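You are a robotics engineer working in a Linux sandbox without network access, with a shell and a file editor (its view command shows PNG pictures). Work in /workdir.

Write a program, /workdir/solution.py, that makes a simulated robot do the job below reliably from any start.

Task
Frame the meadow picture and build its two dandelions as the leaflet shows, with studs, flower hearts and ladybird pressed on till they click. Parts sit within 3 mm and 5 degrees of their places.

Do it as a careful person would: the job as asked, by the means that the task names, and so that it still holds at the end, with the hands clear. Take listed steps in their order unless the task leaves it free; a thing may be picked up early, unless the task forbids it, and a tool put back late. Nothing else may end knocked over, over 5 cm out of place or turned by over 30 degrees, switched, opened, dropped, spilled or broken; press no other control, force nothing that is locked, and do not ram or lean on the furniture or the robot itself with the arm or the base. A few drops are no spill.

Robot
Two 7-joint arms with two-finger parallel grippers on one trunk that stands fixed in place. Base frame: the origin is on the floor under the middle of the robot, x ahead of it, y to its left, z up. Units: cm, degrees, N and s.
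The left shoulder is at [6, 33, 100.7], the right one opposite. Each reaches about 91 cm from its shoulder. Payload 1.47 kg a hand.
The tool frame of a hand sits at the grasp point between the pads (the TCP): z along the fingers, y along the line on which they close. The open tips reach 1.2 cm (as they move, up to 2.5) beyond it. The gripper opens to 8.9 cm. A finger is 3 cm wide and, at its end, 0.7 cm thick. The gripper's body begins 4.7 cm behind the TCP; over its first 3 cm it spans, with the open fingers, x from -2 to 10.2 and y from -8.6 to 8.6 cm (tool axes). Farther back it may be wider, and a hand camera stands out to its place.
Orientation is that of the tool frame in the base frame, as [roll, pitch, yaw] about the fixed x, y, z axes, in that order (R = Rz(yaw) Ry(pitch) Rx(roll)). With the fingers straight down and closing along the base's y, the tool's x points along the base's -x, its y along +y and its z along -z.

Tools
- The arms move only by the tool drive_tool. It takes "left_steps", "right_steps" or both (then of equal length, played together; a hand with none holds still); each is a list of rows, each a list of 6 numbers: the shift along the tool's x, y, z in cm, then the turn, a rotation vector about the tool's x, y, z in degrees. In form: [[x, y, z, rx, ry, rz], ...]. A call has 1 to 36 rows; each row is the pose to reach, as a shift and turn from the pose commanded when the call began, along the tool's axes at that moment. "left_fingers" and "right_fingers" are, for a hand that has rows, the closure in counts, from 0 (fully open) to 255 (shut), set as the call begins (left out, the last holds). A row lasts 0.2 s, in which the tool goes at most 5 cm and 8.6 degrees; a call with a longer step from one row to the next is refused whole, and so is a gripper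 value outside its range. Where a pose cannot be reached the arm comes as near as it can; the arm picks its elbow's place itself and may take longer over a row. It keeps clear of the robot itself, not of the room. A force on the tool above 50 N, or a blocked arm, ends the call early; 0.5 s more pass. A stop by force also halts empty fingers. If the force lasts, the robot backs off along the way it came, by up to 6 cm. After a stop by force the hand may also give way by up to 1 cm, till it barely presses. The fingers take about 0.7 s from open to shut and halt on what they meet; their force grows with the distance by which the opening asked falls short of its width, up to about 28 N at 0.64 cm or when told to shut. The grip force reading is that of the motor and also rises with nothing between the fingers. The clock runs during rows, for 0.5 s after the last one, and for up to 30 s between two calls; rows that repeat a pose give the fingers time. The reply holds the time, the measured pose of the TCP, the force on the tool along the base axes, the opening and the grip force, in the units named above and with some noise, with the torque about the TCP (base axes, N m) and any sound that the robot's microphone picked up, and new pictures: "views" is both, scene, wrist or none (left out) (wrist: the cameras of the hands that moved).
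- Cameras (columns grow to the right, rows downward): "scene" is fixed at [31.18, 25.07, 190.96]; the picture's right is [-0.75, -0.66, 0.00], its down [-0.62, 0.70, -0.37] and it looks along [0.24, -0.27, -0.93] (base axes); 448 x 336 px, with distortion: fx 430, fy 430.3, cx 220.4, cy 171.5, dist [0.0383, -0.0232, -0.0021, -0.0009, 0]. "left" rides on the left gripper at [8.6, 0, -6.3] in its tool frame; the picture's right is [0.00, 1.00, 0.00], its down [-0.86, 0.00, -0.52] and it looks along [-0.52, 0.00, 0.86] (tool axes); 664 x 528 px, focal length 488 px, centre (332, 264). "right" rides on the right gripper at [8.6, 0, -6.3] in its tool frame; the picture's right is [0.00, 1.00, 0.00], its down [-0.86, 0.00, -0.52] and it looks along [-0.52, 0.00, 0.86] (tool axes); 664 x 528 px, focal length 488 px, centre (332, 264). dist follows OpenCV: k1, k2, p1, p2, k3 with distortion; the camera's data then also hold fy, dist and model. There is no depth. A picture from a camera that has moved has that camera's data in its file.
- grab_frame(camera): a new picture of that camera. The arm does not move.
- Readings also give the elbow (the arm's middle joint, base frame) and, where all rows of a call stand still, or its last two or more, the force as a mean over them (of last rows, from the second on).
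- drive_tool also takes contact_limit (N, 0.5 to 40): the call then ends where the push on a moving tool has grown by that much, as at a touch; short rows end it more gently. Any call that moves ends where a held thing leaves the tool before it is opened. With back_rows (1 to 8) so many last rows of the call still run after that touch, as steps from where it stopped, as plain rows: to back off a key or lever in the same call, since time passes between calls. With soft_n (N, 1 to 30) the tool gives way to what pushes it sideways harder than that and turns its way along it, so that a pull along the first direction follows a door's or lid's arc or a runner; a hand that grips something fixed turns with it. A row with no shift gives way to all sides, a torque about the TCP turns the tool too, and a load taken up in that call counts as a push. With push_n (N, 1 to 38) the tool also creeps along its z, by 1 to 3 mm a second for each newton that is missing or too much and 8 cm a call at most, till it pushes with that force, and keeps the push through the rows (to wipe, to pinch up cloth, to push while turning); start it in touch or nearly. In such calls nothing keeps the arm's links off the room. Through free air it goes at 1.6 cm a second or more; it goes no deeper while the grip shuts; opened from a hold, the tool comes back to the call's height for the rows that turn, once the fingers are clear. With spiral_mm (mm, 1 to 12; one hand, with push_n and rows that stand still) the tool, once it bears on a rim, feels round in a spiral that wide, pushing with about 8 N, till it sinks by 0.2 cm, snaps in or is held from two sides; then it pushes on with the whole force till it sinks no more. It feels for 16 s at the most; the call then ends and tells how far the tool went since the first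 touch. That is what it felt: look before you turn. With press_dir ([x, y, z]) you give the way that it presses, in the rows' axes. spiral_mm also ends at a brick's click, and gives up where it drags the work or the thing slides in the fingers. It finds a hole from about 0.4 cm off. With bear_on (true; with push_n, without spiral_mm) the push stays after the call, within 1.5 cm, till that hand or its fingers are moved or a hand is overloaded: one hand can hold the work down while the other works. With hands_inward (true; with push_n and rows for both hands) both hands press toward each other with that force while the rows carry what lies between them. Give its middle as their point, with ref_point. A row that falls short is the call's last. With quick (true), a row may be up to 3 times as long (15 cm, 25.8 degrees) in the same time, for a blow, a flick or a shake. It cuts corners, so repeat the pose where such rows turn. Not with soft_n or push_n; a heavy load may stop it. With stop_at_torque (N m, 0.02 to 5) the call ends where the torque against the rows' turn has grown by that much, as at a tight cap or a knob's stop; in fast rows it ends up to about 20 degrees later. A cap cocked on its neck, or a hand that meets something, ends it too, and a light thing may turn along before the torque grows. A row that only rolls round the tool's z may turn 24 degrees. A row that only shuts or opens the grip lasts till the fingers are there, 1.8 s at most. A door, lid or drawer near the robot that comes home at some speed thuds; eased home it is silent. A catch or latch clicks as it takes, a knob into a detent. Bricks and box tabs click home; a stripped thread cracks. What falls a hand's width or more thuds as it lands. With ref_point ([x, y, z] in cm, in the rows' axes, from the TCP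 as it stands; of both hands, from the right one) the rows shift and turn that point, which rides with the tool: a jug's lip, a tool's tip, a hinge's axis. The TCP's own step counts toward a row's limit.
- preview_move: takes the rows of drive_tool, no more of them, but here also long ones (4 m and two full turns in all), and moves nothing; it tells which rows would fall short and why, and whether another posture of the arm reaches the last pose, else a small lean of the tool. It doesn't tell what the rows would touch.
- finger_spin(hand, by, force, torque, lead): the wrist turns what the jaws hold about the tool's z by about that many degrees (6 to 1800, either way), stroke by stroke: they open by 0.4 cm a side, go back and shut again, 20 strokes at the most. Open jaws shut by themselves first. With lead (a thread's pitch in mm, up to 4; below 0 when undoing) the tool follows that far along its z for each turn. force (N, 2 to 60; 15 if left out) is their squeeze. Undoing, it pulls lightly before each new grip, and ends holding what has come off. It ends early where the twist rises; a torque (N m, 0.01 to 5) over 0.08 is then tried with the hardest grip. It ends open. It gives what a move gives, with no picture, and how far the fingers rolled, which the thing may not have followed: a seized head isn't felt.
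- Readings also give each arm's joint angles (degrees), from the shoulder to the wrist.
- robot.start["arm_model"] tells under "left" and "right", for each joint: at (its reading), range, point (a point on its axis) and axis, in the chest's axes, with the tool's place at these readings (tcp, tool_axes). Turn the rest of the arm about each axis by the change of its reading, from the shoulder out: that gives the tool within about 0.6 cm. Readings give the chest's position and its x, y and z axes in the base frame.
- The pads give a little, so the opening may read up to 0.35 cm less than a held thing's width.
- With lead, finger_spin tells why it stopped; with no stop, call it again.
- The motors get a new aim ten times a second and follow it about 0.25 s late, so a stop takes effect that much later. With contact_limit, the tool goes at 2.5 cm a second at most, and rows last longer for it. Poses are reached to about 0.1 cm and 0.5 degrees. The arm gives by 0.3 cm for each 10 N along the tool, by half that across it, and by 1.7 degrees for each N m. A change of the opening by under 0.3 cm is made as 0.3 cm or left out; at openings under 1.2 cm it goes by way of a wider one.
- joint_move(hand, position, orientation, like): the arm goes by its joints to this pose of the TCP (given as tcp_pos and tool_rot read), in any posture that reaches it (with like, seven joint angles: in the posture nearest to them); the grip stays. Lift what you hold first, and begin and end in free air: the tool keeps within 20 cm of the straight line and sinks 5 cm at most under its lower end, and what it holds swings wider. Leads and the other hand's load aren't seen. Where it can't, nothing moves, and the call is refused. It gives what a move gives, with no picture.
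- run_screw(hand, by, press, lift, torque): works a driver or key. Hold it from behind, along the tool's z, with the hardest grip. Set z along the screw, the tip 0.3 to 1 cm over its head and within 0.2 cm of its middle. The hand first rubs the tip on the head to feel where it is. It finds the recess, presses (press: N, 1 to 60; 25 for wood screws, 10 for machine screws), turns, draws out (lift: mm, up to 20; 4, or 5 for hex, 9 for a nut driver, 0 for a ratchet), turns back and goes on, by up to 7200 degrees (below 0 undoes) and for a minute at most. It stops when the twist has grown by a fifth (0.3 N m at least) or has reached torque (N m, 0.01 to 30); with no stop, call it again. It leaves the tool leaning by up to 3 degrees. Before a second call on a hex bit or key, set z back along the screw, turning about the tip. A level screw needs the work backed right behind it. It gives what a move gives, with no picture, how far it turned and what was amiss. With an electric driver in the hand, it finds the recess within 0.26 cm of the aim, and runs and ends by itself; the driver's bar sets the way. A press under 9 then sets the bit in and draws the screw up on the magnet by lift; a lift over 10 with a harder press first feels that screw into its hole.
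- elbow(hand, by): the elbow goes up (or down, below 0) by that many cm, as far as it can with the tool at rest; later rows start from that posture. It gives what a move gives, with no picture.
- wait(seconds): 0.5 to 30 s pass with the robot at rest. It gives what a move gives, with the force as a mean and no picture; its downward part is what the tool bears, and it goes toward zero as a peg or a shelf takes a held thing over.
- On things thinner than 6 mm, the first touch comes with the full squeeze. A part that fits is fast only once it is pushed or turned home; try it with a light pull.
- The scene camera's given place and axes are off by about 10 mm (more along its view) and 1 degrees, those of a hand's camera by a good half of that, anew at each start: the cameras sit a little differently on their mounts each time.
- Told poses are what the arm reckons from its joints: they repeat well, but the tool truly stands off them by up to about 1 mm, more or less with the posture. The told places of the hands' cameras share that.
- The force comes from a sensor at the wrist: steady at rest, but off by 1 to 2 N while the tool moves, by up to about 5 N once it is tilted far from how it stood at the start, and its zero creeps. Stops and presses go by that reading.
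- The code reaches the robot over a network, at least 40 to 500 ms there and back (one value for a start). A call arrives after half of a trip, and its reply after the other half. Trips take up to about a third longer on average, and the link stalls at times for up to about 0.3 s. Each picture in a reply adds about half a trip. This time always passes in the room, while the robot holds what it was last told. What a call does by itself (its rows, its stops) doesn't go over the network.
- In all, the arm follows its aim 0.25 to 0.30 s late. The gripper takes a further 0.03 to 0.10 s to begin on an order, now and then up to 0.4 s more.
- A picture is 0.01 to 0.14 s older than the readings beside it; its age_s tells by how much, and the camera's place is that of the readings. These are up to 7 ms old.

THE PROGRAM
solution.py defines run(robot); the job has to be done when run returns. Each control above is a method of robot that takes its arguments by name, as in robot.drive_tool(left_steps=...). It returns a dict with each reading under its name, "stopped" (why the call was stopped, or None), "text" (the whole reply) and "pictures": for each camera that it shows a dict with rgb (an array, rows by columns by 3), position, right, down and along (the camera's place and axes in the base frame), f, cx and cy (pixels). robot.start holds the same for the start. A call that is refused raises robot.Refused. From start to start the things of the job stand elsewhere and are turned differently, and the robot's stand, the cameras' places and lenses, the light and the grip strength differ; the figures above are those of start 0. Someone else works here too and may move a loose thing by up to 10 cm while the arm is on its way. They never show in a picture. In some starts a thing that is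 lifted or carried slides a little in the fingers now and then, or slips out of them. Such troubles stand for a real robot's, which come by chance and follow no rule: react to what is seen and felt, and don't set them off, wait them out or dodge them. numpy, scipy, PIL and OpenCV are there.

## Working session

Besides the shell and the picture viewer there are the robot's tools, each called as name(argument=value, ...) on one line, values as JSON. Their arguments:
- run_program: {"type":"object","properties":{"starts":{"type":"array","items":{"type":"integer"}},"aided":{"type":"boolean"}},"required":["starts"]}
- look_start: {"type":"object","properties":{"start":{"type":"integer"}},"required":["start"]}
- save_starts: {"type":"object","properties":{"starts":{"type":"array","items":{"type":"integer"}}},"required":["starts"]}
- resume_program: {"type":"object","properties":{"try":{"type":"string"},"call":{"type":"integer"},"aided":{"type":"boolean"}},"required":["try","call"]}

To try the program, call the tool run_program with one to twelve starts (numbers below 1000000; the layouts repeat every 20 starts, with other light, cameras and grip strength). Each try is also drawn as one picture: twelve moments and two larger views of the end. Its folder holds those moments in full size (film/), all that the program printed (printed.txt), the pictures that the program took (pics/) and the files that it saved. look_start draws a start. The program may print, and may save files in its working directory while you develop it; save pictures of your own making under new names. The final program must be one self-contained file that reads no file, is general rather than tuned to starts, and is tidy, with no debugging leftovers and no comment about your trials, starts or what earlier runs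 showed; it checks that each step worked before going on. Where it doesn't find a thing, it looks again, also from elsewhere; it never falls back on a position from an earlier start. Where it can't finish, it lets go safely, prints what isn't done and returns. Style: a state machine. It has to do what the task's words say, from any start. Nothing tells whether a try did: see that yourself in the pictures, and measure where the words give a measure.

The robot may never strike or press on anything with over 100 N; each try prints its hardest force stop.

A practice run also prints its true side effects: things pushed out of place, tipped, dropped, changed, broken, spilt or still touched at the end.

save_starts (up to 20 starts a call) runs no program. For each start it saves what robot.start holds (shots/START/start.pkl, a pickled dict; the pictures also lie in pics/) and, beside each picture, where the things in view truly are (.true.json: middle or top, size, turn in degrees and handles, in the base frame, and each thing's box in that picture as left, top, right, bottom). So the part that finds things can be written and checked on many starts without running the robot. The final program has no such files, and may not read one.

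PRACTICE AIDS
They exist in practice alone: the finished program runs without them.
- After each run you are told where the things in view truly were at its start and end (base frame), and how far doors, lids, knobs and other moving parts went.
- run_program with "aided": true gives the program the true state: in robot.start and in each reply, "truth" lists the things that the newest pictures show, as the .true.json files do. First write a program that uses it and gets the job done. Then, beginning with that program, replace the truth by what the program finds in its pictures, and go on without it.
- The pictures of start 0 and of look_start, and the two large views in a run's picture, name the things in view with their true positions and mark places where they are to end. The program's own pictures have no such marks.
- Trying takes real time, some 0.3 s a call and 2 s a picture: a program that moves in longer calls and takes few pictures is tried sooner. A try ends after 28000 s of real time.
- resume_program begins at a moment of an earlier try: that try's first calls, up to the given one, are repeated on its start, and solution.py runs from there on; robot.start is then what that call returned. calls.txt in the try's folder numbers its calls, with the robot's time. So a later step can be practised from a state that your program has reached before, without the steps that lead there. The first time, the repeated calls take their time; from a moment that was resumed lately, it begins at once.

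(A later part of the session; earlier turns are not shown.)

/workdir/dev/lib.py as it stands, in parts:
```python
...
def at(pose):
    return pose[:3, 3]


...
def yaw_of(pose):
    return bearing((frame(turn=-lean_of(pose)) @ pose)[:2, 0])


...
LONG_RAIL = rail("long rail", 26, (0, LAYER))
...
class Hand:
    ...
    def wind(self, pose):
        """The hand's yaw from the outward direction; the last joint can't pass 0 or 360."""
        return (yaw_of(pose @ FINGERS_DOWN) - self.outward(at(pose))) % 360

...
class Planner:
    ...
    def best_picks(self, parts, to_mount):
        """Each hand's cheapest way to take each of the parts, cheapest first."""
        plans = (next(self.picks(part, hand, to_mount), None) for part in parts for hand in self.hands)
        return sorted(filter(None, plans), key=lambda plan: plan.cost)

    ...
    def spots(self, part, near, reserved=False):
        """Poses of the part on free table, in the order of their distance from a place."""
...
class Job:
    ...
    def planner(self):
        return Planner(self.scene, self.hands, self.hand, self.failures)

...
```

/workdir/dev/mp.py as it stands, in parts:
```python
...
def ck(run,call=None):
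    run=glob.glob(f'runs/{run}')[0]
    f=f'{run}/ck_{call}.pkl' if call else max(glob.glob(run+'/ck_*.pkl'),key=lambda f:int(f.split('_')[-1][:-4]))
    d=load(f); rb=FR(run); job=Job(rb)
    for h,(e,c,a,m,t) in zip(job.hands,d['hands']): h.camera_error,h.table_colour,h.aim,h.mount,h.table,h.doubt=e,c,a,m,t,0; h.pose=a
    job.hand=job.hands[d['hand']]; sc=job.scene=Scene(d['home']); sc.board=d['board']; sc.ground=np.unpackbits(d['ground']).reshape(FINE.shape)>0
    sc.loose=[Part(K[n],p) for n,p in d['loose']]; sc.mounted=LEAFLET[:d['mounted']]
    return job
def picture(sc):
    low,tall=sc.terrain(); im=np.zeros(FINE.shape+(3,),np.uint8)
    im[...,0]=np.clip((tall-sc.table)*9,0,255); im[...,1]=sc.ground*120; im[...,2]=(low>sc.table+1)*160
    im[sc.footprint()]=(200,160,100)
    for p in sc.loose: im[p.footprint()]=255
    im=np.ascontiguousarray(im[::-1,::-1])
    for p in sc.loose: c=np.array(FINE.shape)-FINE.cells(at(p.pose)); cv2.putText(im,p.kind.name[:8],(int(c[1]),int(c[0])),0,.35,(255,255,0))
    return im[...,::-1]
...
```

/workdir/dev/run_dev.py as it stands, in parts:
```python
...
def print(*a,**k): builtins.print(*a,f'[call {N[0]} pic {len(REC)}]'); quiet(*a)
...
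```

run_program(starts=[1,4,6,9,11,14], aided=true)

```text
start 1: the program ran to its end; ended at 1031 s after 535 calls; force stops 0; side effects: none; picture: runs/036_start1/film.png
truly, at the start (base frame, cm): long frame rail middle [40.8, -1.0, 74.9], turned 99.0 degrees; short frame rail middle [53.5, -21.8, 74.9], turned -13.0 degrees; long frame rail middle [47.6, -0.3, 74.9], turned -88.0 degrees; short frame rail middle [55.3, -28.7, 74.9], turned 180.0 degrees; calyx middle [83.1, 28.0, 74.4], turned 8.0 degrees; wide petal ring middle [66.2, 33.2, 74.4], turned -83.0 degrees; small petal ring middle [63.7, 14.5, 74.4], turned -111.0 degrees; calyx middle [50.2, 32.0, 74.4], turned 101.0 degrees; wide petal ring middle [51.4, 19.3, 74.4], turned 22.0 degrees; small petal ring middle [75.0, 25.3, 74.4], turned 77.0 degrees; corner stud middle [41.7, -35.7, 74.7], turned 145.0 degrees; corner stud middle [44.4, -40.3, 74.7], turned 161.0 degrees; corner stud middle [75.3, -29.3, 74.7], turned -58.0 degrees; corner stud middle [50.2, -34.0, 74.7], turned 100.0 degrees; flower heart middle [38.2, 18.8, 74.7], turned -172.0 degrees; flower heart middle [59.2, 29.6, 74.7], turned -115.0 degrees
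truly, at the end (base frame, cm): long frame rail middle [70.2, -3.4, 76.1], turned -90.0 degrees; short frame rail middle [61.6, -15.0, 76.1], turned 0.0 degrees; long frame rail middle [52.9, -3.4, 76.1], turned -90.0 degrees; short frame rail middle [61.5, 8.3, 76.1], turned -180.0 degrees; calyx middle [64.5, -6.5, 76.1], turned -6.0 degrees; wide petal ring middle [63.7, 1.8, 77.0], turned -113.0 degrees; small petal ring middle [63.7, 1.8, 77.9], turned -126.0 degrees; calyx middle [63.8, 1.8, 76.1], turned 57.0 degrees; wide petal ring middle [64.5, -6.4, 77.0], turned 8.0 degrees; small petal ring middle [64.6, -6.4, 77.9], turned 48.0 degrees; corner stud middle [52.8, 8.3, 77.7], turned -169.0 degrees; corner stud middle [70.2, 8.3, 77.7], turned -154.0 degrees; corner stud middle [70.3, -15.1, 77.7], turned -42.0 degrees; corner stud middle [52.9, -15.1, 77.7], turned 131.0 degrees; flower heart middle [63.7, 1.8, 79.2], turned -172.0 degrees; flower heart middle [64.5, -6.4, 79.2], turned -144.0 degrees
    spiral [-0.11, 0.04] [-0.14, 0.11, -0.07] short rail [call 135 pic 38]
    spiral [-0.07, -0.01] [0.02, 0.01, -0.2] short rail [call 157 pic 44]
    spiral [0.23] [-0.15, -0.16, 0.23] stud [call 202 pic 55]
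ALIGN: test drop of orange small ring [call 367 pic 87]
    LOST [63.69, 14.57, 80.89] orange small ring [call 369 pic 87]
    FOUND [65.01, 14.79, 74.49] 0.0 False [('small petal ring', [65.0, 14.8, 74.4], 0)] orange small ring [call 381 pic 92]
RETAKE | call 414 pic 100 t 828  [call 414 pic 100]
ALIGN: the yellow heart does not sit in the fingers as it should [call 439 pic 105]
The picture is finished. [call 519 pic 122]
VERDICT FAIL [('ladybird (meadow)', 'short frame rail', [3.62, -4.58, -0.45])] ladybird 89.8 board moved [0.0, 0.0] 0.0 [call 535 pic 127]
END calls 535 pics 127 t 1030.8 real 671 MB 432 [call 535 pic 127]

start 4: the program ran to its end; ended at 1770 s after 707 calls; force stops 0; side effects: none; picture: runs/036_start4/film.png
truly, at the start (base frame, cm): long frame rail middle [56.1, 1.5, 74.9], turned -90.0 degrees; short frame rail middle [72.4, -31.0, 74.9], turned -13.0 degrees; long frame rail middle [63.3, -0.6, 74.9], turned -91.0 degrees; short frame rail middle [71.3, -19.8, 74.9], turned -13.0 degrees; calyx middle [88.4, 30.5, 74.4], turned 43.0 degrees; wide petal ring middle [72.8, 25.7, 74.4], turned -90.0 degrees; small petal ring middle [58.0, 41.1, 74.4], turned 41.0 degrees; calyx middle [81.7, 20.4, 74.4], turned 21.0 degrees; wide petal ring middle [77.1, 39.2, 74.4], turned -34.0 degrees; small petal ring middle [64.4, 35.5, 74.4], turned -176.0 degrees; corner stud middle [52.0, -7.5, 74.7], turned 2.0 degrees; corner stud middle [56.5, -30.1, 74.7], turned 0.0 degrees; corner stud middle [54.8, -18.4, 74.7], turned 3.0 degrees; corner stud middle [58.6, -24.4, 74.7], turned 92.0 degrees; flower heart middle [68.5, 42.6, 74.7], turned -117.0 degrees; flower heart middle [66.7, 18.1, 74.7], turned 39.0 degrees
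truly, at the end (base frame, cm): long frame rail middle [66.1, -41.1, 75.3], turned 180.0 degrees; short frame rail middle [72.4, -31.0, 74.9], turned -13.0 degrees; long frame rail middle [53.0, 1.5, 76.1], turned 90.0 degrees; short frame rail middle [71.3, -19.8, 74.9], turned -13.0 degrees; calyx middle [88.4, 30.5, 74.4], turned 43.0 degrees; wide petal ring middle [72.8, 25.7, 74.4], turned -90.0 degrees; small petal ring middle [58.0, 41.1, 74.4], turned 41.0 degrees; calyx middle [81.7, 20.4, 74.4], turned 21.0 degrees; wide petal ring middle [77.1, 39.2, 74.4], turned -34.0 degrees; small petal ring middle [64.4, 35.5, 74.4], turned -176.0 degrees; corner stud middle [54.0, -22.9, 74.7], turned -58.0 degrees; corner stud middle [56.5, -30.1, 74.7], turned 0.0 degrees; corner stud middle [54.8, -18.4, 74.7], turned 3.0 degrees; corner stud middle [58.6, -24.4, 74.7], turned 92.0 degrees; flower heart middle [68.5, 42.6, 74.7], turned -117.0 degrees; flower heart middle [66.7, 18.1, 74.7], turned 39.0 degrees
73.98] long rail [call 353 pic 64]
    FOUND [65.98, -41.1, 75.26] 88.83 True [('long frame rail', [66.0, -41.0, 75.3], 90)] long rail [call 373 pic 69]
    LOST [66.0, -40.99, 73.98] long rail [call 386 pic 69]
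    FOUND [65.96, -41.14, 75.3] 88.64 True [('long frame rail', [66.1, -41.1, 75.3], 90)] long rail [call 406 pic 74]
    LOST [66.09, -40.99, 73.98] long rail [call 419 pic 74]
    FOUND [66.15, -41.19, 75.17] 88.76 True [('long frame rail', [66.2, -41.1, 75.3], 90)] long rail [call 439 pic 79]
    LOST [66.02, -40.95, 73.98] long rail [call 452 pic 79]
    FOUND [65.98, -41.08, 75.28] 88.82 True [('long frame rail', [66.0, -41.0, 75.3], 90)] long rail [call 472 pic 84]
    LOST [66.08, -41.04, 73.98] long rail [call 485 pic 84]
    FOUND [66.09, -41.17, 75.32] 88.69 True [('long frame rail', [66.1, -41.1, 75.3], 90)] long rail [call 505 pic 89]
    LOST [66.09, -41.01, 73.98] long rail [call 518 pic 89]
    FOUND [65.86, -41.09, 75.27] 88.64 True [('long frame rail', [66.0, -41.0, 75.3], 90)] long rail [call 538 pic 94]
    LOST [66.1, -40.99, 73.98] long rail [call 551 pic 94]
    FOUND [66.12, -41.13, 75.23] 88.84 True [('long frame rail', [66.2, -41.0, 75.3], 90)] long rail [call 571 pic 99]
    LOST [65.95, -40.99, 73.98] long rail [call 584 pic 99]
    FOUND [65.86, -41.13, 75.29] 88.65 True [('long frame rail', [66.0, -41.1, 75.3], 90)] long rail [call 604 pic 104]
    LOST [66.1, -41.02, 73.98] long rail [call 617 pic 104]
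    FOUND [66.09, -41.19, 75.24] 88.7 True [('long frame rail', [66.2, -41.1, 75.3], 90)] long rail [call 637 pic 109]
    LOST [66.04, -41.01, 73.98] long rail [call 650 pic 109]
    FOUND [66.05, -41.16, 75.25] 88.85 True [('long frame rail', [66.1, -41.1, 75.3], 90)] long rail [call 670 pic 114]
    LOST [66.06, -41.03, 73.98] long rail [call 683 pic 114]
    FOUND [65.99, -41.2, 75.25] 88.7 True [('long frame rail', [66.1, -41.1, 75.3], 90)] long rail [call 703 pic 119]
Not done: long rail (far side), short rail (right side), short rail (left side), stud (near right corner), stud (far right corner), stud (near left corner), stud (far left corner), calyx (left flower), calyx (right flower), yellow wide ring (left flower), white wide ring (right flower), orange small ring (left flower), grey small ring (right flower), yellow heart (left flower), brown heart (right flower), ladybird (meadow) [call 707 pic 119]
VERDICT FAIL unfinished [call 707 pic 119]
END calls 707 pics 119 t 1769.7 real 1155 MB 518 [call 707 pic 119]

start 6: the program ran to its end; ended at 1515 s after 752 calls; force stops 0; side effects: none; picture: runs/036_start6/film.png
truly, at the start (base frame, cm): long frame rail middle [39.7, 2.7, 74.9], turned -96.0 degrees; short frame rail middle [62.1, -23.3, 74.9], turned 0.0 degrees; long frame rail middle [46.7, -0.4, 74.9], turned -85.0 degrees; short frame rail middle [71.7, -38.7, 74.9], turned 137.0 degrees; calyx middle [78.1, 24.8, 74.4], turned -153.0 degrees; wide petal ring middle [52.7, 30.4, 74.4], turned -174.0 degrees; small petal ring middle [58.1, 14.5, 74.4], turned -176.0 degrees; calyx middle [64.2, 28.5, 74.4], turned 31.0 degrees; wide petal ring middle [68.1, 17.1, 74.4], turned -73.0 degrees; small petal ring middle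 [39.0, 33.9, 74.4], turned 18.0 degrees; corner stud middle [46.2, -19.7, 74.7], turned -148.0 degrees; corner stud middle [39.7, -20.5, 74.7], turned 27.0 degrees; corner stud middle [51.1, -29.7, 74.7], turned -76.0 degrees; corner stud middle [40.0, -43.3, 74.7], turned 25.0 degrees; flower heart middle [54.6, 20.8, 74.7], turned 62.0 degrees; flower heart middle [37.9, 25.0, 74.7], turned -155.0 degrees
truly, at the end (base frame, cm): long frame rail middle [70.3, -4.0, 76.1], turned 89.0 degrees; short frame rail middle [61.5, -15.6, 76.1], turned -1.0 degrees; long frame rail middle [53.0, -3.7, 76.1], turned -91.0 degrees; short frame rail middle [61.8, 7.8, 76.1], turned 179.0 degrees; calyx middle [64.6, -7.0, 76.1], turned 101.0 degrees; wide petal ring middle [63.9, 1.2, 77.0], turned 156.0 degrees; small petal ring middle [63.9, 1.2, 77.9], turned 156.0 degrees; calyx middle [63.9, 1.2, 76.1], turned 10.0 degrees; wide petal ring middle [64.6, -7.0, 77.0], turned -104.0 degrees; small petal ring middle [64.5, -6.9, 77.9], turned -28.0 degrees; corner stud middle [52.7, -15.5, 77.7], turned -149.0 degrees; corner stud middle [53.0, 7.9, 77.7], turned -166.0 degrees; corner stud middle [70.1, -15.7, 77.7], turned -32.0 degrees; corner stud middle [70.4, 7.7, 77.7], turned 76.0 degrees; flower heart middle [63.9, 1.3, 79.2], turned -15.0 degrees; flower heart middle [64.6, -6.9, 79.2], turned 129.0 degrees
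l 149 pic 38]
ALIGN: test drop of stud [call 257 pic 59]
    LOST [39.71, -20.51, 80.8] stud [call 259 pic 59]
    FOUND [49.88, -18.54, 74.83] 179.5 True [('corner stud', [49.9, -18.6, 74.7], 180)] stud [call 271 pic 64]
    LOST [46.0, -20.98, 74.04] stud [call 286 pic 64]
    FOUND [45.95, -21.06, 74.99] 86.44 True [('corner stud', [46.0, -21.1, 74.9], 86)] stud [call 301 pic 69]
PICK: the fingers hold 0.97 cm, not a stud [call 307 pic 69]
    LOST [45.6, -20.45, 74.95] stud [call 309 pic 69]
    FOUND [53.08, -22.91, 74.83] 178.97 True [('corner stud', [53.1, -23.0, 74.7], 180)] stud [call 321 pic 74]
    # 329 joint_move stopped (right hand): the held thing left the tool; the commanded pose is now the measured one [] [call 329 pic 74]
RELAY: stopped (right hand): the held thing left the tool; the commanded pose is now the measured one [call 329 pic 74]
    LOST [46.0, -19.58, 81.66] stud [call 331 pic 74]
    FOUND [68.25, -30.51, 74.99] 87.08 True [('corner stud', [68.3, -30.6, 74.9], 86)] stud [call 351 pic 81]
    LOST [67.98, -31.01, 74.04] stud [call 363 pic 81]
    FOUND [68.33, -30.81, 74.74] 0.0 False [('corner stud', [68.4, -30.9, 74.7], 0)] stud [call 375 pic 86]
ALIGN: test drop of stud [call 429 pic 95]
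    LOST [58.34, -6.03, 80.92] stud [call 431 pic 95]
    FOUND [58.23, -5.79, 76.35] 0.48 True [('corner stud', [58.3, -5.8, 76.4], 0)] stud [call 443 pic 100]
    LOST [50.05, 13.02, 74.04] stud [call 455 pic 100]
    FOUND [50.08, 12.94, 74.76] 0.0 False [('corner stud', [50.1, 13.0, 74.7], 0)] stud [call 472 pic 105]
    # 502 drive_tool stopped in row 4 (left hand): the held thing left the tool; the commanded pose is now the measured one [] [call 502 pic 112]
ALIGN: stopped in row 4 (left hand): the held thing left the tool; the commanded pose is now the measured one [call 502 pic 112]
    LOST [64.16, 28.48, 80.75] calyx [call 504 pic 112]
    FOUND [64.16, 28.47, 74.51] 0.0 False [('calyx', [64.2, 28.5, 74.4], 0)] calyx [call 517 pic 117]
ALIGN: test drop of orange small ring [call 600 pic 135]
    LOST [58.09, 14.48, 80.91] orange small ring [call 602 pic 135]
    FOUND [65.89, 14.01, 74.51] 0.0 False [('small petal ring', [65.9, 14.1, 74.4], 0)] orange small ring [call 614 pic 140]
The picture is finished. [call 736 pic 166]
VERDICT FAIL [('ladybird (meadow)', 'short frame rail', [3.64, -4.75, -0.45])] ladybird 89.7 board moved [-0.2, -0.4] -0.7 [call 752 pic 171]
END calls 752 pics 171 t 1514.8 real 1017 MB 488 [call 752 pic 171]

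start 9: the program ran to its end; ended at 1684 s after 851 calls; force stops 0; side effects: none; picture: runs/036_start9/film.png
truly, at the start (base frame, cm): long frame rail middle [40.1, 2.6, 74.9], turned -88.0 degrees; short frame rail middle [59.5, -22.7, 74.9], turned -3.0 degrees; long frame rail middle [45.9, 0.9, 74.9], turned -88.0 degrees; short frame rail middle [62.2, -27.8, 74.9], turned 0.0 degrees; calyx middle [74.2, 14.5, 74.4], turned -83.0 degrees; wide petal ring middle [44.3, 20.6, 74.4], turned 7.0 degrees; small petal ring middle [77.8, 21.5, 74.4], turned -150.0 degrees; calyx middle [57.2, 18.7, 74.4], turned 41.0 degrees; wide petal ring middle [48.2, 31.1, 74.4], turned 38.0 degrees; small petal ring middle [59.2, 37.6, 74.4], turned -17.0 degrees; corner stud middle [42.8, -15.1, 74.7], turned -26.0 degrees; corner stud middle [45.4, -38.6, 74.7], turned -101.0 degrees; corner stud middle [52.3, -34.0, 74.7], turned 102.0 degrees; corner stud middle [49.1, -30.0, 74.7], turned -89.0 degrees; flower heart middle [66.1, 32.0, 74.7], turned -44.0 degrees; flower heart middle [64.0, 15.6, 74.7], turned -61.0 degrees
truly, at the end (base frame, cm): long frame rail middle [70.3, -3.6, 76.1], turned 90.0 degrees; short frame rail middle [61.6, -15.3, 76.1], turned 0.0 degrees; long frame rail middle [53.0, -3.6, 76.1], turned -90.0 degrees; short frame rail middle [61.6, 8.0, 76.1], turned 0.0 degrees; calyx middle [64.6, -6.7, 76.1], turned -155.0 degrees; wide petal ring middle [63.8, 1.5, 77.0], turned -24.0 degrees; small petal ring middle [63.8, 1.5, 77.9], turned 179.0 degrees; calyx middle [63.8, 1.5, 76.1], turned 12.0 degrees; wide petal ring middle [64.6, -6.6, 77.0], turned -3.0 degrees; small petal ring middle [64.6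, -6.6, 77.9], turned -54.0 degrees; corner stud middle [52.9, -15.4, 77.7], turned 149.0 degrees; flower heart middle [63.8, 1.5, 79.2], turned 13.0 degrees; flower heart middle [64.6, -6.7, 79.2], turned -90.0 degrees; ladybird button middle [58.0, -10.7, 76.5], turned -89.0 degrees; meadow picture middle [61.6, -3.7, 76.6], turned -90.0 degrees; dandelion leaflet middle [84.3, -14.5, 87.3], turned -91.0 degrees
[call 266 pic 63]
    FOUND [46.51, -13.12, 74.98] 85.61 True [('corner stud', [46.5, -13.1, 74.9], 86)] stud [call 278 pic 68]
    LOST [44.04, -13.05, 74.04] stud [call 299 pic 68]
    FOUND [44.06, -13.07, 74.72] 0.0 False [('corner stud', [44.0, -13.1, 74.7], 0)] stud [call 319 pic 73]
PICK: the fingers hold 0.97 cm, not a stud [call 325 pic 74]
PICK: the stud is not where it was [call 330 pic 75]
ALIGN: test drop of calyx [call 469 pic 103]
    LOST [74.13, 14.44, 80.8] calyx [call 471 pic 103]
    FOUND [74.92, 14.55, 74.49] 0.0 False [('calyx', [74.8, 14.6, 74.4], 0)] calyx [call 484 pic 108]
ALIGN: test drop of yellow wide ring [call 515 pic 114]
    LOST [47.31, 14.58, 80.87] yellow wide ring [call 517 pic 114]
    FOUND [48.63, 14.53, 74.49] 0.0 False [('wide petal ring', [48.6, 14.6, 74.4], 0)] yellow wide ring [call 530 pic 119]
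    # 539 joint_move stopped (left hand): the held thing left the tool; the commanded pose is now the measured one [] [call 539 pic 121]
ALIGN: stopped (left hand): the held thing left the tool; the commanded pose is now the measured one [call 539 pic 121]
    LOST [53.35, 5.26, 81.09] yellow wide ring [call 541 pic 121]
    FOUND [52.87, 10.06, 74.49] 0.0 False [('wide petal ring', [52.9, 10.1, 74.4], 0)] yellow wide ring [call 554 pic 126]
ALIGN: test drop of white wide ring [call 583 pic 132]
    LOST [51.01, 16.57, 80.79] white wide ring [call 585 pic 132]
    FOUND [51.47, 16.8, 74.49] 0.0 False [('wide petal ring', [51.4, 16.8, 74.4], 0)] white wide ring [call 598 pic 137]
ALIGN: test drop of grey small ring [call 647 pic 147]
    LOST [58.06, 19.66, 80.84] grey small ring [call 649 pic 147]
    FOUND [57.87, 19.86, 74.49] 0.0 False [('small petal ring', [57.8, 19.9, 74.4], 0)] grey small ring [call 661 pic 152]
RETAKE | call 677 pic 156 t 1363  [call 677 pic 156]
ALIGN: test drop of yellow heart [call 703 pic 160]
    LOST [63.55, 23.38, 80.83] yellow heart [call 705 pic 160]
    FOUND [61.58, 32.28, 74.93] 134.09 True [('flower heart', [61.5, 32.3, 74.9], 134)] yellow heart [call 717 pic 165]
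    LOST [62.0, 32.97, 74.04] yellow heart [call 732 pic 165]
    FOUND [60.35, 34.08, 74.78] 0.0 False [('flower heart', [60.3, 34.1, 74.7], 0)] yellow heart [call 747 pic 170]
The picture is finished. [call 835 pic 189]
VERDICT FAIL [('ladybird (meadow)', 'short frame rail', [3.6, -4.6, -0.45])] ladybird 90.0 board moved [0.0, 0.0] 0.0 [call 851 pic 194]
END calls 851 pics 194 t 1684.0 real 1126 MB 508 [call 851 pic 194]

start 11: the program ran to its end; ended at 472 s after 184 calls; force stops 0; side effects: none; picture: runs/036_start11/film.png
truly, at the start (base frame, cm): long frame rail middle [45.5, -8.4, 74.9], turned -82.0 degrees; short frame rail middle [66.1, -47.7, 74.9], turned 72.0 degrees; long frame rail middle [53.4, -11.0, 74.9], turned -90.0 degrees; short frame rail middle [65.1, -32.8, 74.9], turned 4.0 degrees; calyx middle [53.3, 16.5, 74.4], turned 98.0 degrees; wide petal ring middle [83.4, 16.8, 74.4], turned 98.0 degrees; small petal ring middle [61.9, 11.1, 74.4], turned -173.0 degrees; calyx middle [71.3, 22.7, 74.4], turned 69.0 degrees; wide petal ring middle [46.8, 28.7, 74.4], turned 174.0 degrees; small petal ring middle [75.1, 11.5, 74.4], turned -95.0 degrees; corner stud middle [70.6, -25.3, 74.7], turned 144.0 degrees; corner stud middle [54.7, -52.3, 74.7], turned -100.0 degrees; corner stud middle [56.2, -42.7, 74.7], turned -30.0 degrees; corner stud middle [47.6, -29.3, 74.7], turned -161.0 degrees; flower heart middle [63.6, 26.9, 74.7], turned 29.0 degrees; flower heart middle [64.1, 16.5, 74.7], turned -85.0 degrees
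truly, at the end (base frame, cm): long frame rail middle [53.8, -8.0, 77.9], turned 179.0 degrees; short frame rail middle [66.1, -47.7, 74.9], turned 72.0 degrees; long frame rail middle [53.5, -8.5, 76.1], turned -90.0 degrees; short frame rail middle [65.1, -32.8, 74.9], turned 4.0 degrees; calyx middle [53.3, 16.5, 74.4], turned 98.0 degrees; wide petal ring middle [83.4, 16.8, 74.4], turned 98.0 degrees; small petal ring middle [61.9, 11.1, 74.4], turned -173.0 degrees; calyx middle [71.3, 22.7, 74.4], turned 69.0 degrees; wide petal ring middle [46.8, 28.7, 74.4], turned 174.0 degrees; small petal ring middle [75.1, 11.5, 74.4], turned -95.0 degrees; corner stud middle [70.6, -25.3, 74.7], turned 144.0 degrees; corner stud middle [54.7, -52.3, 74.7], turned -100.0 degrees; corner stud middle [56.2, -42.7, 74.7], turned -30.0 degrees; corner stud middle [47.6, -29.3, 74.7], turned -161.0 degrees; flower heart middle [63.6, 26.9, 74.7], turned 29.0 degrees; flower heart middle [64.1, 16.5, 74.7], turned -85.0 degrees
ALIGN: test drop of long rail [call 115 pic 30]
    LOST [53.92, -8.26, 80.84] long rail [call 117 pic 30]
    FOUND [53.87, -7.98, 77.88] 0.61 True [('long frame rail', [53.8, -8.0, 77.9], 0), ('long frame rail', [53.5, -8.5, 76.1], 0)] long rail [call 135 pic 35]
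No way was found to take the long rail. [call 135 pic 35]
    LOST [53.87, -7.99, 76.98] long rail [call 135 pic 35]
    FOUND [53.9, -7.97, 77.89] 0.16 True [('long frame rail', [53.8, -8.0, 77.9], 0), ('long frame rail', [53.5, -8.5, 76.1], 0)] long rail [call 149 pic 40]
No way was found to take the long rail. [call 149 pic 40]
    LOST [53.9, -7.97, 76.99] long rail [call 149 pic 40]
    FOUND [53.87, -7.98, 77.88] 0.41 True [('long frame rail', [53.8, -8.0, 77.9], 0), ('long frame rail', [53.5, -8.5, 76.1], 0)] long rail [call 164 pic 45]
No way was found to take the long rail. [call 164 pic 45]
    LOST [53.87, -7.99, 76.98] long rail [call 164 pic 45]
    FOUND [53.87, -7.98, 77.89] 0.42 True [('long frame rail', [53.8, -8.0, 77.9], 0), ('long frame rail', [53.5, -8.5, 76.1], 0)] long rail [call 180 pic 50]
No way was found to take the long rail. [call 180 pic 50]
Not done: long rail (far side), short rail (right side), short rail (left side), stud (near right corner), stud (far right corner), stud (near left corner), stud (far left corner), calyx (left flower), calyx (right flower), yellow wide ring (left flower), white wide ring (right flower), orange small ring (left flower), grey small ring (right flower), yellow heart (left flower), brown heart (right flower), ladybird (meadow) [call 184 pic 50]
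VERDICT FAIL unfinished [call 184 pic 50]
END calls 184 pics 50 t 472.0 real 410 MB 473 [call 184 pic 50]

start 14: the program ran to its end; ended at 1831 s after 799 calls; force stops 0; side effects: none; picture: runs/036_start14/film.png
truly, at the start (base frame, cm): long frame rail middle [42.4, 3.6, 74.9], turned -92.0 degrees; short frame rail middle [61.5, -16.2, 74.9], turned -4.0 degrees; long frame rail middle [48.4, -0.7, 74.9], turned -89.0 degrees; short frame rail middle [60.4, -28.0, 74.9], turned 4.0 degrees; calyx middle [44.3, 27.5, 74.4], turned -14.0 degrees; wide petal ring middle [69.5, 24.6, 74.4], turned -120.0 degrees; small petal ring middle [85.5, 27.0, 74.4], turned -160.0 degrees; calyx middle [62.0, 38.5, 74.4], turned 49.0 degrees; wide petal ring middle [43.2, 38.6, 74.4], turned 132.0 degrees; small petal ring middle [77.1, 31.8, 74.4], turned 149.0 degrees; corner stud middle [37.5, -7.5, 74.7], turned -150.0 degrees; corner stud middle [39.7, -19.9, 74.7], turned 58.0 degrees; corner stud middle [42.1, -39.5, 74.7], turned 74.0 degrees; corner stud middle [41.2, -15.8, 74.7], turned 153.0 degrees; flower heart middle [60.1, 21.4, 74.7], turned 143.0 degrees; flower heart middle [35.6, 23.8, 74.7], turned 165.0 degrees
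truly, at the end (base frame, cm): long frame rail middle [53.1, 1.5, 76.1], turned -90.0 degrees; short frame rail middle [61.9, -10.3, 76.1], turned 0.0 degrees; long frame rail middle [70.5, 1.4, 76.1], turned -90.0 degrees; short frame rail middle [61.7, 13.1, 76.1], turned 0.0 degrees; calyx middle [64.8, -1.6, 76.1], turned 10.0 degrees; wide petal ring middle [64.8, -1.5, 77.0], turned 91.0 degrees; small petal ring middle [64.8, -1.6, 77.9], turned 120.0 degrees; corner stud middle [70.5, -10.3, 77.7], turned 103.0 degrees; corner stud middle [70.5, 13.1, 77.7], turned 166.0 degrees; corner stud middle [53.1, -10.3, 77.7], turned 164.0 degrees; flower heart middle [64.8, -1.6, 79.2], turned -138.0 degrees; ladybird button middle [58.2, -5.6, 76.5], turned -89.0 degrees; meadow picture middle [61.8, 1.4, 76.6], turned -90.0 degrees; dandelion leaflet middle [84.1, -6.7, 87.3], turned -89.0 degrees
and): the held thing left the tool; the commanded pose is now the measured one [call 112 pic 30]
    LOST [42.45, 3.64, 80.59] long rail [call 114 pic 30]
    FOUND [42.5, 3.79, 74.92] 0.0 False [('long frame rail', [42.5, 3.8, 74.9], 0)] long rail [call 131 pic 35]
ALIGN: test drop of short rail [call 198 pic 52]
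    LOST [60.44, -27.94, 80.81] short rail [call 200 pic 52]
    FOUND [60.68, -28.6, 75.34] 90.89 True [('short frame rail', [60.7, -28.6, 75.3], 90)] short rail [call 216 pic 57]
HAND_OVER | call 222 pic 57 t 573  [call 222 pic 57]
ALIGN: test drop of stud [call 261 pic 63]
    LOST [44.51, -13.89, 80.88] stud [call 263 pic 63]
    FOUND [41.6, -17.44, 74.85] 134.42 True [('corner stud', [41.6, -17.4, 74.8], 135)] stud [call 281 pic 68]
    LOST [41.96, -12.98, 74.02] stud [call 296 pic 68]
    FOUND [41.31, -11.98, 74.72] 0.0 False [('corner stud', [41.3, -12.0, 74.7], 0)] stud [call 311 pic 73]
ALIGN: test drop of calyx [call 457 pic 102]
    LOST [61.97, 38.5, 80.8] calyx [call 459 pic 102]
    FOUND [61.97, 38.45, 74.46] 0.0 False [('calyx', [62.0, 38.4, 74.4], 0)] calyx [call 472 pic 107]
ALIGN: test drop of white wide ring [call 519 pic 117]
    LOST [43.14, 38.51, 80.8] white wide ring [call 521 pic 117]
    FOUND [43.47, 38.76, 74.46] 0.0 False [('wide petal ring', [43.5, 38.7, 74.4], 0)] white wide ring [call 534 pic 122]
ALIGN: test drop of orange small ring [call 581 pic 131]
    LOST [70.59, 21.1, 80.82] orange small ring [call 583 pic 131]
    FOUND [70.77, 20.99, 74.46] 0.0 False [('small petal ring', [70.8, 21.0, 74.4], 0)] orange small ring [call 595 pic 136]
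ALIGN: test drop of yellow heart [call 641 pic 146]
    LOST [60.06, 21.45, 80.79] yellow heart [call 643 pic 146]
    FOUND [61.79, 22.54, 75.02] 89.53 True [('flower heart', [61.8, 22.5, 75.0], 90)] yellow heart [call 655 pic 151]
    LOST [62.04, 21.0, 74.01] yellow heart [call 670 pic 151]
    FOUND [61.97, 20.84, 74.75] 0.0 False [('flower heart', [62.0, 20.8, 74.7], 0)] yellow heart [call 685 pic 156]
ALIGN: test drop of brown heart [call 718 pic 163]
    LOST [35.46, 23.74, 80.83] brown heart [call 720 pic 163]
    FOUND [50.8, 25.6, 74.75] 0.0 False [('flower heart', [50.8, 25.6, 74.7], 0)] brown heart [call 733 pic 168]
The picture is finished. [call 783 pic 180]
VERDICT FAIL [('ladybird (meadow)', 'short frame rail', [3.7, -4.7, -0.45])] ladybird 90.0 board moved [0.0, 0.0] 0.0 [call 799 pic 185]
END calls 799 pics 185 t 1831.1 real 1164 MB 520 [call 799 pic 185]
```

```bash
cd /workdir; grep -v "^    \(grip\|board\|pegs\|width\|check\|touch\|insert\|fallen\|way\|cal\)" runs/036_start4/log.txt | cut -c1-170 | head -60; ls runs/036_start11 runs/036_start4 | grep ck_
```

```text
FIND_BOARD | call 0 pic 0 t 0 
CALIBRATE | call 4 pic 1 t 10 
PICK long rail [63.3 -0.6] right wind 64 lean 0 cost 1.8 spot None | call 74 pic 23 t 202 real 152
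ALIGN: test drop of long rail
RECOVER | call 91 pic 25 t 239 
FIND_FALLEN | call 93 pic 25 t 242 
    LOST [65.23, 1.54, 80.99]
    FOUND [63.93, 1.36, 75.29] 89.87 True
PICK long rail [64.8  1.4] left wind 123 lean 0 cost 0.8 spot None | call 109 pic 30 t 282 real 232
HAND_OVER | call 119 pic 30 t 319 
PICK stud [52.  -7.6] right wind 151 lean 0 cost 0.0 spot [ 54. -23.] | call 143 pic 34 t 374 real 268
RELAY | call 151 pic 36 t 390 
PICK long rail [56.1  1.4] right wind 236 lean 0 cost 0.1 spot [ 66. -39.] | call 158 pic 37 t 408 real 286
RELAY | call 166 pic 39 t 425 
SLIDE | call 176 pic 40 t 448 [-15.0, 0.0, 0.0]
    slid [0.11, -0.1, 0.0] -0.17
PICK long rail [ 66. -39.] right wind 185 lean 0 cost 7.1 spot None | call 196 pic 42 t 489 real 323
    # 218 drive_tool stopped in row 3 (right hand): the arm was blocked (forearm on something outside); the commanded pose is now the measured one [('the right forearm le
    # 219 drive_tool None [('the right forearm leant on something, up to 12 N', '')]
    # 220 drive_tool None [('the right forearm leant on something, up to 12 N', '')]
ALIGN: test drop of long rail
RECOVER | call 220 pic 44 t 535 
FIND_FALLEN | call 222 pic 44 t 538 
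    LOST [66.0, -39.27, 80.98]
    FOUND [65.75, -41.01, 75.22] 88.71 True
PICK long rail [ 65.9 -40.1] right wind 180 lean 7 cost 2.4 spot [ 66. -41.] | call 241 pic 49 t 577 real 405
RELAY | call 248 pic 49 t 606 
FIND_FALLEN | call 254 pic 49 t 621 
    LOST [66.08, -40.98, 73.98]
    FOUND [66.1, -41.03, 75.27] 88.88 True
PICK long rail [ 66.1 -40.1] right wind 187 lean 7 cost 2.7 spot [ 66. -41.] | call 274 pic 54 t 665 real 465
RELAY | call 281 pic 54 t 694 
FIND_FALLEN | call 287 pic 54 t 708 
    LOST [66.07, -40.96, 73.98]
    FOUND [66.03, -41.26, 75.01] 88.93 True
PICK long rail [ 66.  -40.4] right wind 188 lean 7 cost 2.7 spot [ 66. -41.] | call 307 pic 59 t 748 real 524
RELAY | call 314 pic 59 t 777 
FIND_FALLEN | call 320 pic 59 t 792 
    LOST [65.99, -41.02, 73.98]
    FOUND [65.98, -41.14, 75.26] 88.68 True
PICK long rail [ 66.  -40.2] right wind 188 lean 7 cost 2.7 spot [ 66. -41.] | call 340 pic 64 t 832 real 579
RELAY | call 347 pic 64 t 861 
FIND_FALLEN | call 353 pic 64 t 876 
    LOST [65.96, -40.94, 73.98]
    FOUND [65.98, -41.1, 75.26] 88.83 True
PICK long rail [ 66.  -40.2] right wind 187 lean 7 cost 2.7 spot [ 66. -41.] | call 373 pic 69 t 919 real 634
RELAY | call 380 pic 69 t 946 
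FIND_FALLEN | call 386 pic 69 t 961 
    LOST [66.0, -40.99, 73.98]
    FOUND [65.96, -41.14, 75.3] 88.64 True
PICK long rail [ 66.  -40.2] right wind 188 lean 7 cost 2.7 spot [ 66. -41.] | call 406 pic 74 t 1000 real 693
RELAY | call 413 pic 74 t 1027 
FIND_FALLEN | call 419 pic 74 t 1042 
    LOST [66.09, -40.99, 73.98]
    FOUND [66.15, -41.19, 75.17] 88.76 True
PICK long rail [ 66.2 -40.3] right wind 187 lean 7 cost 2.7 spot [ 66. -41.] | call 439 pic 79 t 1083 real 747
RELAY | call 446 pic 79 t 1111 
FIND_FALLEN | call 452 pic 79 t 1126 
    LOST [66.02, -40.95, 73.98]
    FOUND [65.98, -41.08, 75.28] 88.82 True
ck_135.pkl
ck_149.pkl
ck_164.pkl
ck_180.pkl
ck_67.pkl
ck_86.pkl
ck_96.pkl
ck_109.pkl
ck_143.pkl
ck_158.pkl
ck_176.pkl
ck_196.pkl
ck_241.pkl
ck_274.pkl
ck_307.pkl
ck_340.pkl
ck_373.pkl
ck_406.pkl
ck_439.pkl
ck_472.pkl
ck_505.pkl
ck_538.pkl
ck_571.pkl
ck_604.pkl
ck_637.pkl
ck_670.pkl
ck_703.pkl
ck_74.pkl
```

View /workdir/runs/036_start11/film.png

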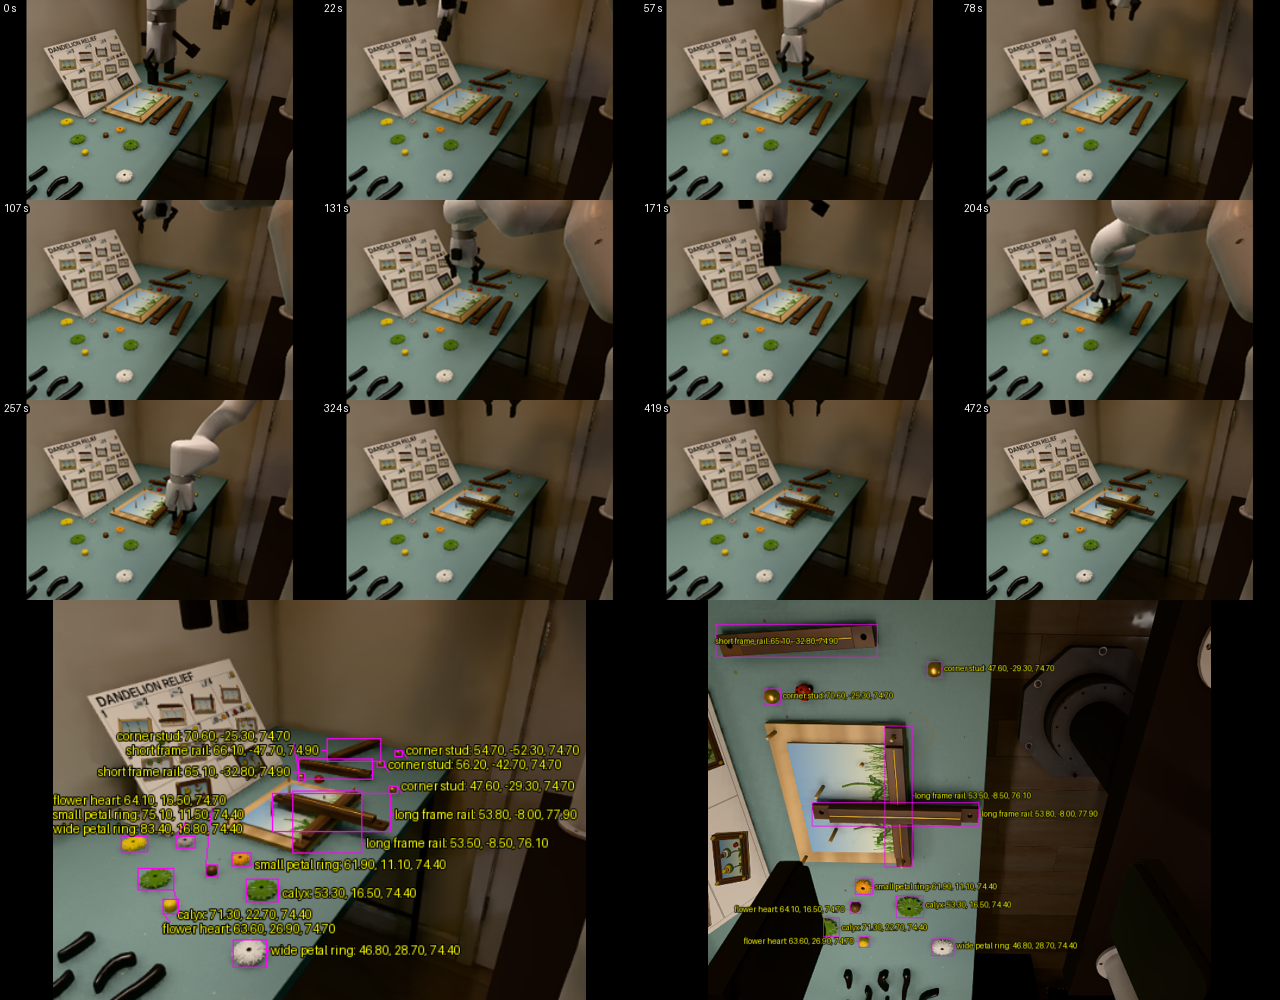

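```bash
cd /workdir && export OMP_NUM_THREADS=1 OPENBLAS_NUM_THREADS=1 && cat > dev/t40.py <<'E'
from mp import *
ims=[]
for run,call in (('036_start11',135),('036_start4',274),('036_start4',196)):
    job=ck(run,call); sc=job.scene; ims.append(picture(sc))
    part=sc.loose[-1] if call!=196 else [p for p in sc.loose if p.kind is LONG_RAIL][0]
    part.fallen=call!=196; print(part.kind.name,part.tilt,at(part.pose))
    pl=job.planner()
    for m in (True,False): print(m,[(p.hand.name,round(p.cost,1),round(p.hand.wind(p.pick))) for p in pl.best_picks([part],m)])
    sp=pl.spots(part,at(part.pose)); print(len(sp),[(at(s)[:2].tolist(),round(yaw_of(s))) for s in sp[:12]])
cv2.imwrite('v/s1.png',np.vstack([np.hstack(ims[:2]),np.hstack([ims[2],ims[2]*0])]))
E
python3 dev/t40.py
```

```text
long rail 0.6056922378763228 [53.87182617 -7.99316444 76.97993725]
True [('right', np.float64(0.5), 154), ('left', np.float64(0.8), 217)]
False [('right', np.float64(0.0), 152), ('left', np.float64(0.2), 220)]
59 [([82.0, 27.0], 150), ([84.0, 27.0], 150), ([82.0, 29.0], 150), ([80.0, 31.0], 0), ([84.0, 29.0], 150), ([84.0, -45.0], 30), ([82.0, 31.0], 0), ([86.0, 29.0], 120), ([84.0, 31.0], 0), ([84.0, 31.0], 150), ([80.0, 35.0], 90), ([80.0, 35.0], 120)]
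long rail 88.88211204223894 [ 66.10182016 -40.13072291  75.251665  ]
True []
False [('right', np.float64(2.0), 187)]
81 [([66.0, -41.0], 0), ([68.0, -41.0], 0), ([70.0, -41.0], 0), ([72.0, -41.0], 0), ([74.0, -41.0], 0), ([76.0, -41.0], 0), ([78.0, -41.0], 0), ([80.0, -41.0], 0), ([82.0, -41.0], 0), ([84.0, -41.0], 0), ([86.0, -41.0], 0), ([88.0, -41.0], 0)]
long rail 0.0 [ 66.04753441 -39.01807608  73.97640223]
True [('right', np.float64(1.9), 185)]
False [('right', np.float64(1.3), 185)]
208 [([66.0, -39.0], 0), ([68.0, -39.0], 0), ([66.0, -41.0], 0), ([68.0, -41.0], 0), ([70.0, -39.0], 0), ([66.0, -43.0], 0), ([70.0, -41.0], 0), ([68.0, -43.0], 0), ([70.0, -43.0], 0), ([72.0, -39.0], 0), ([72.0, -41.0], 0), ([72.0, -43.0], 0)]
```

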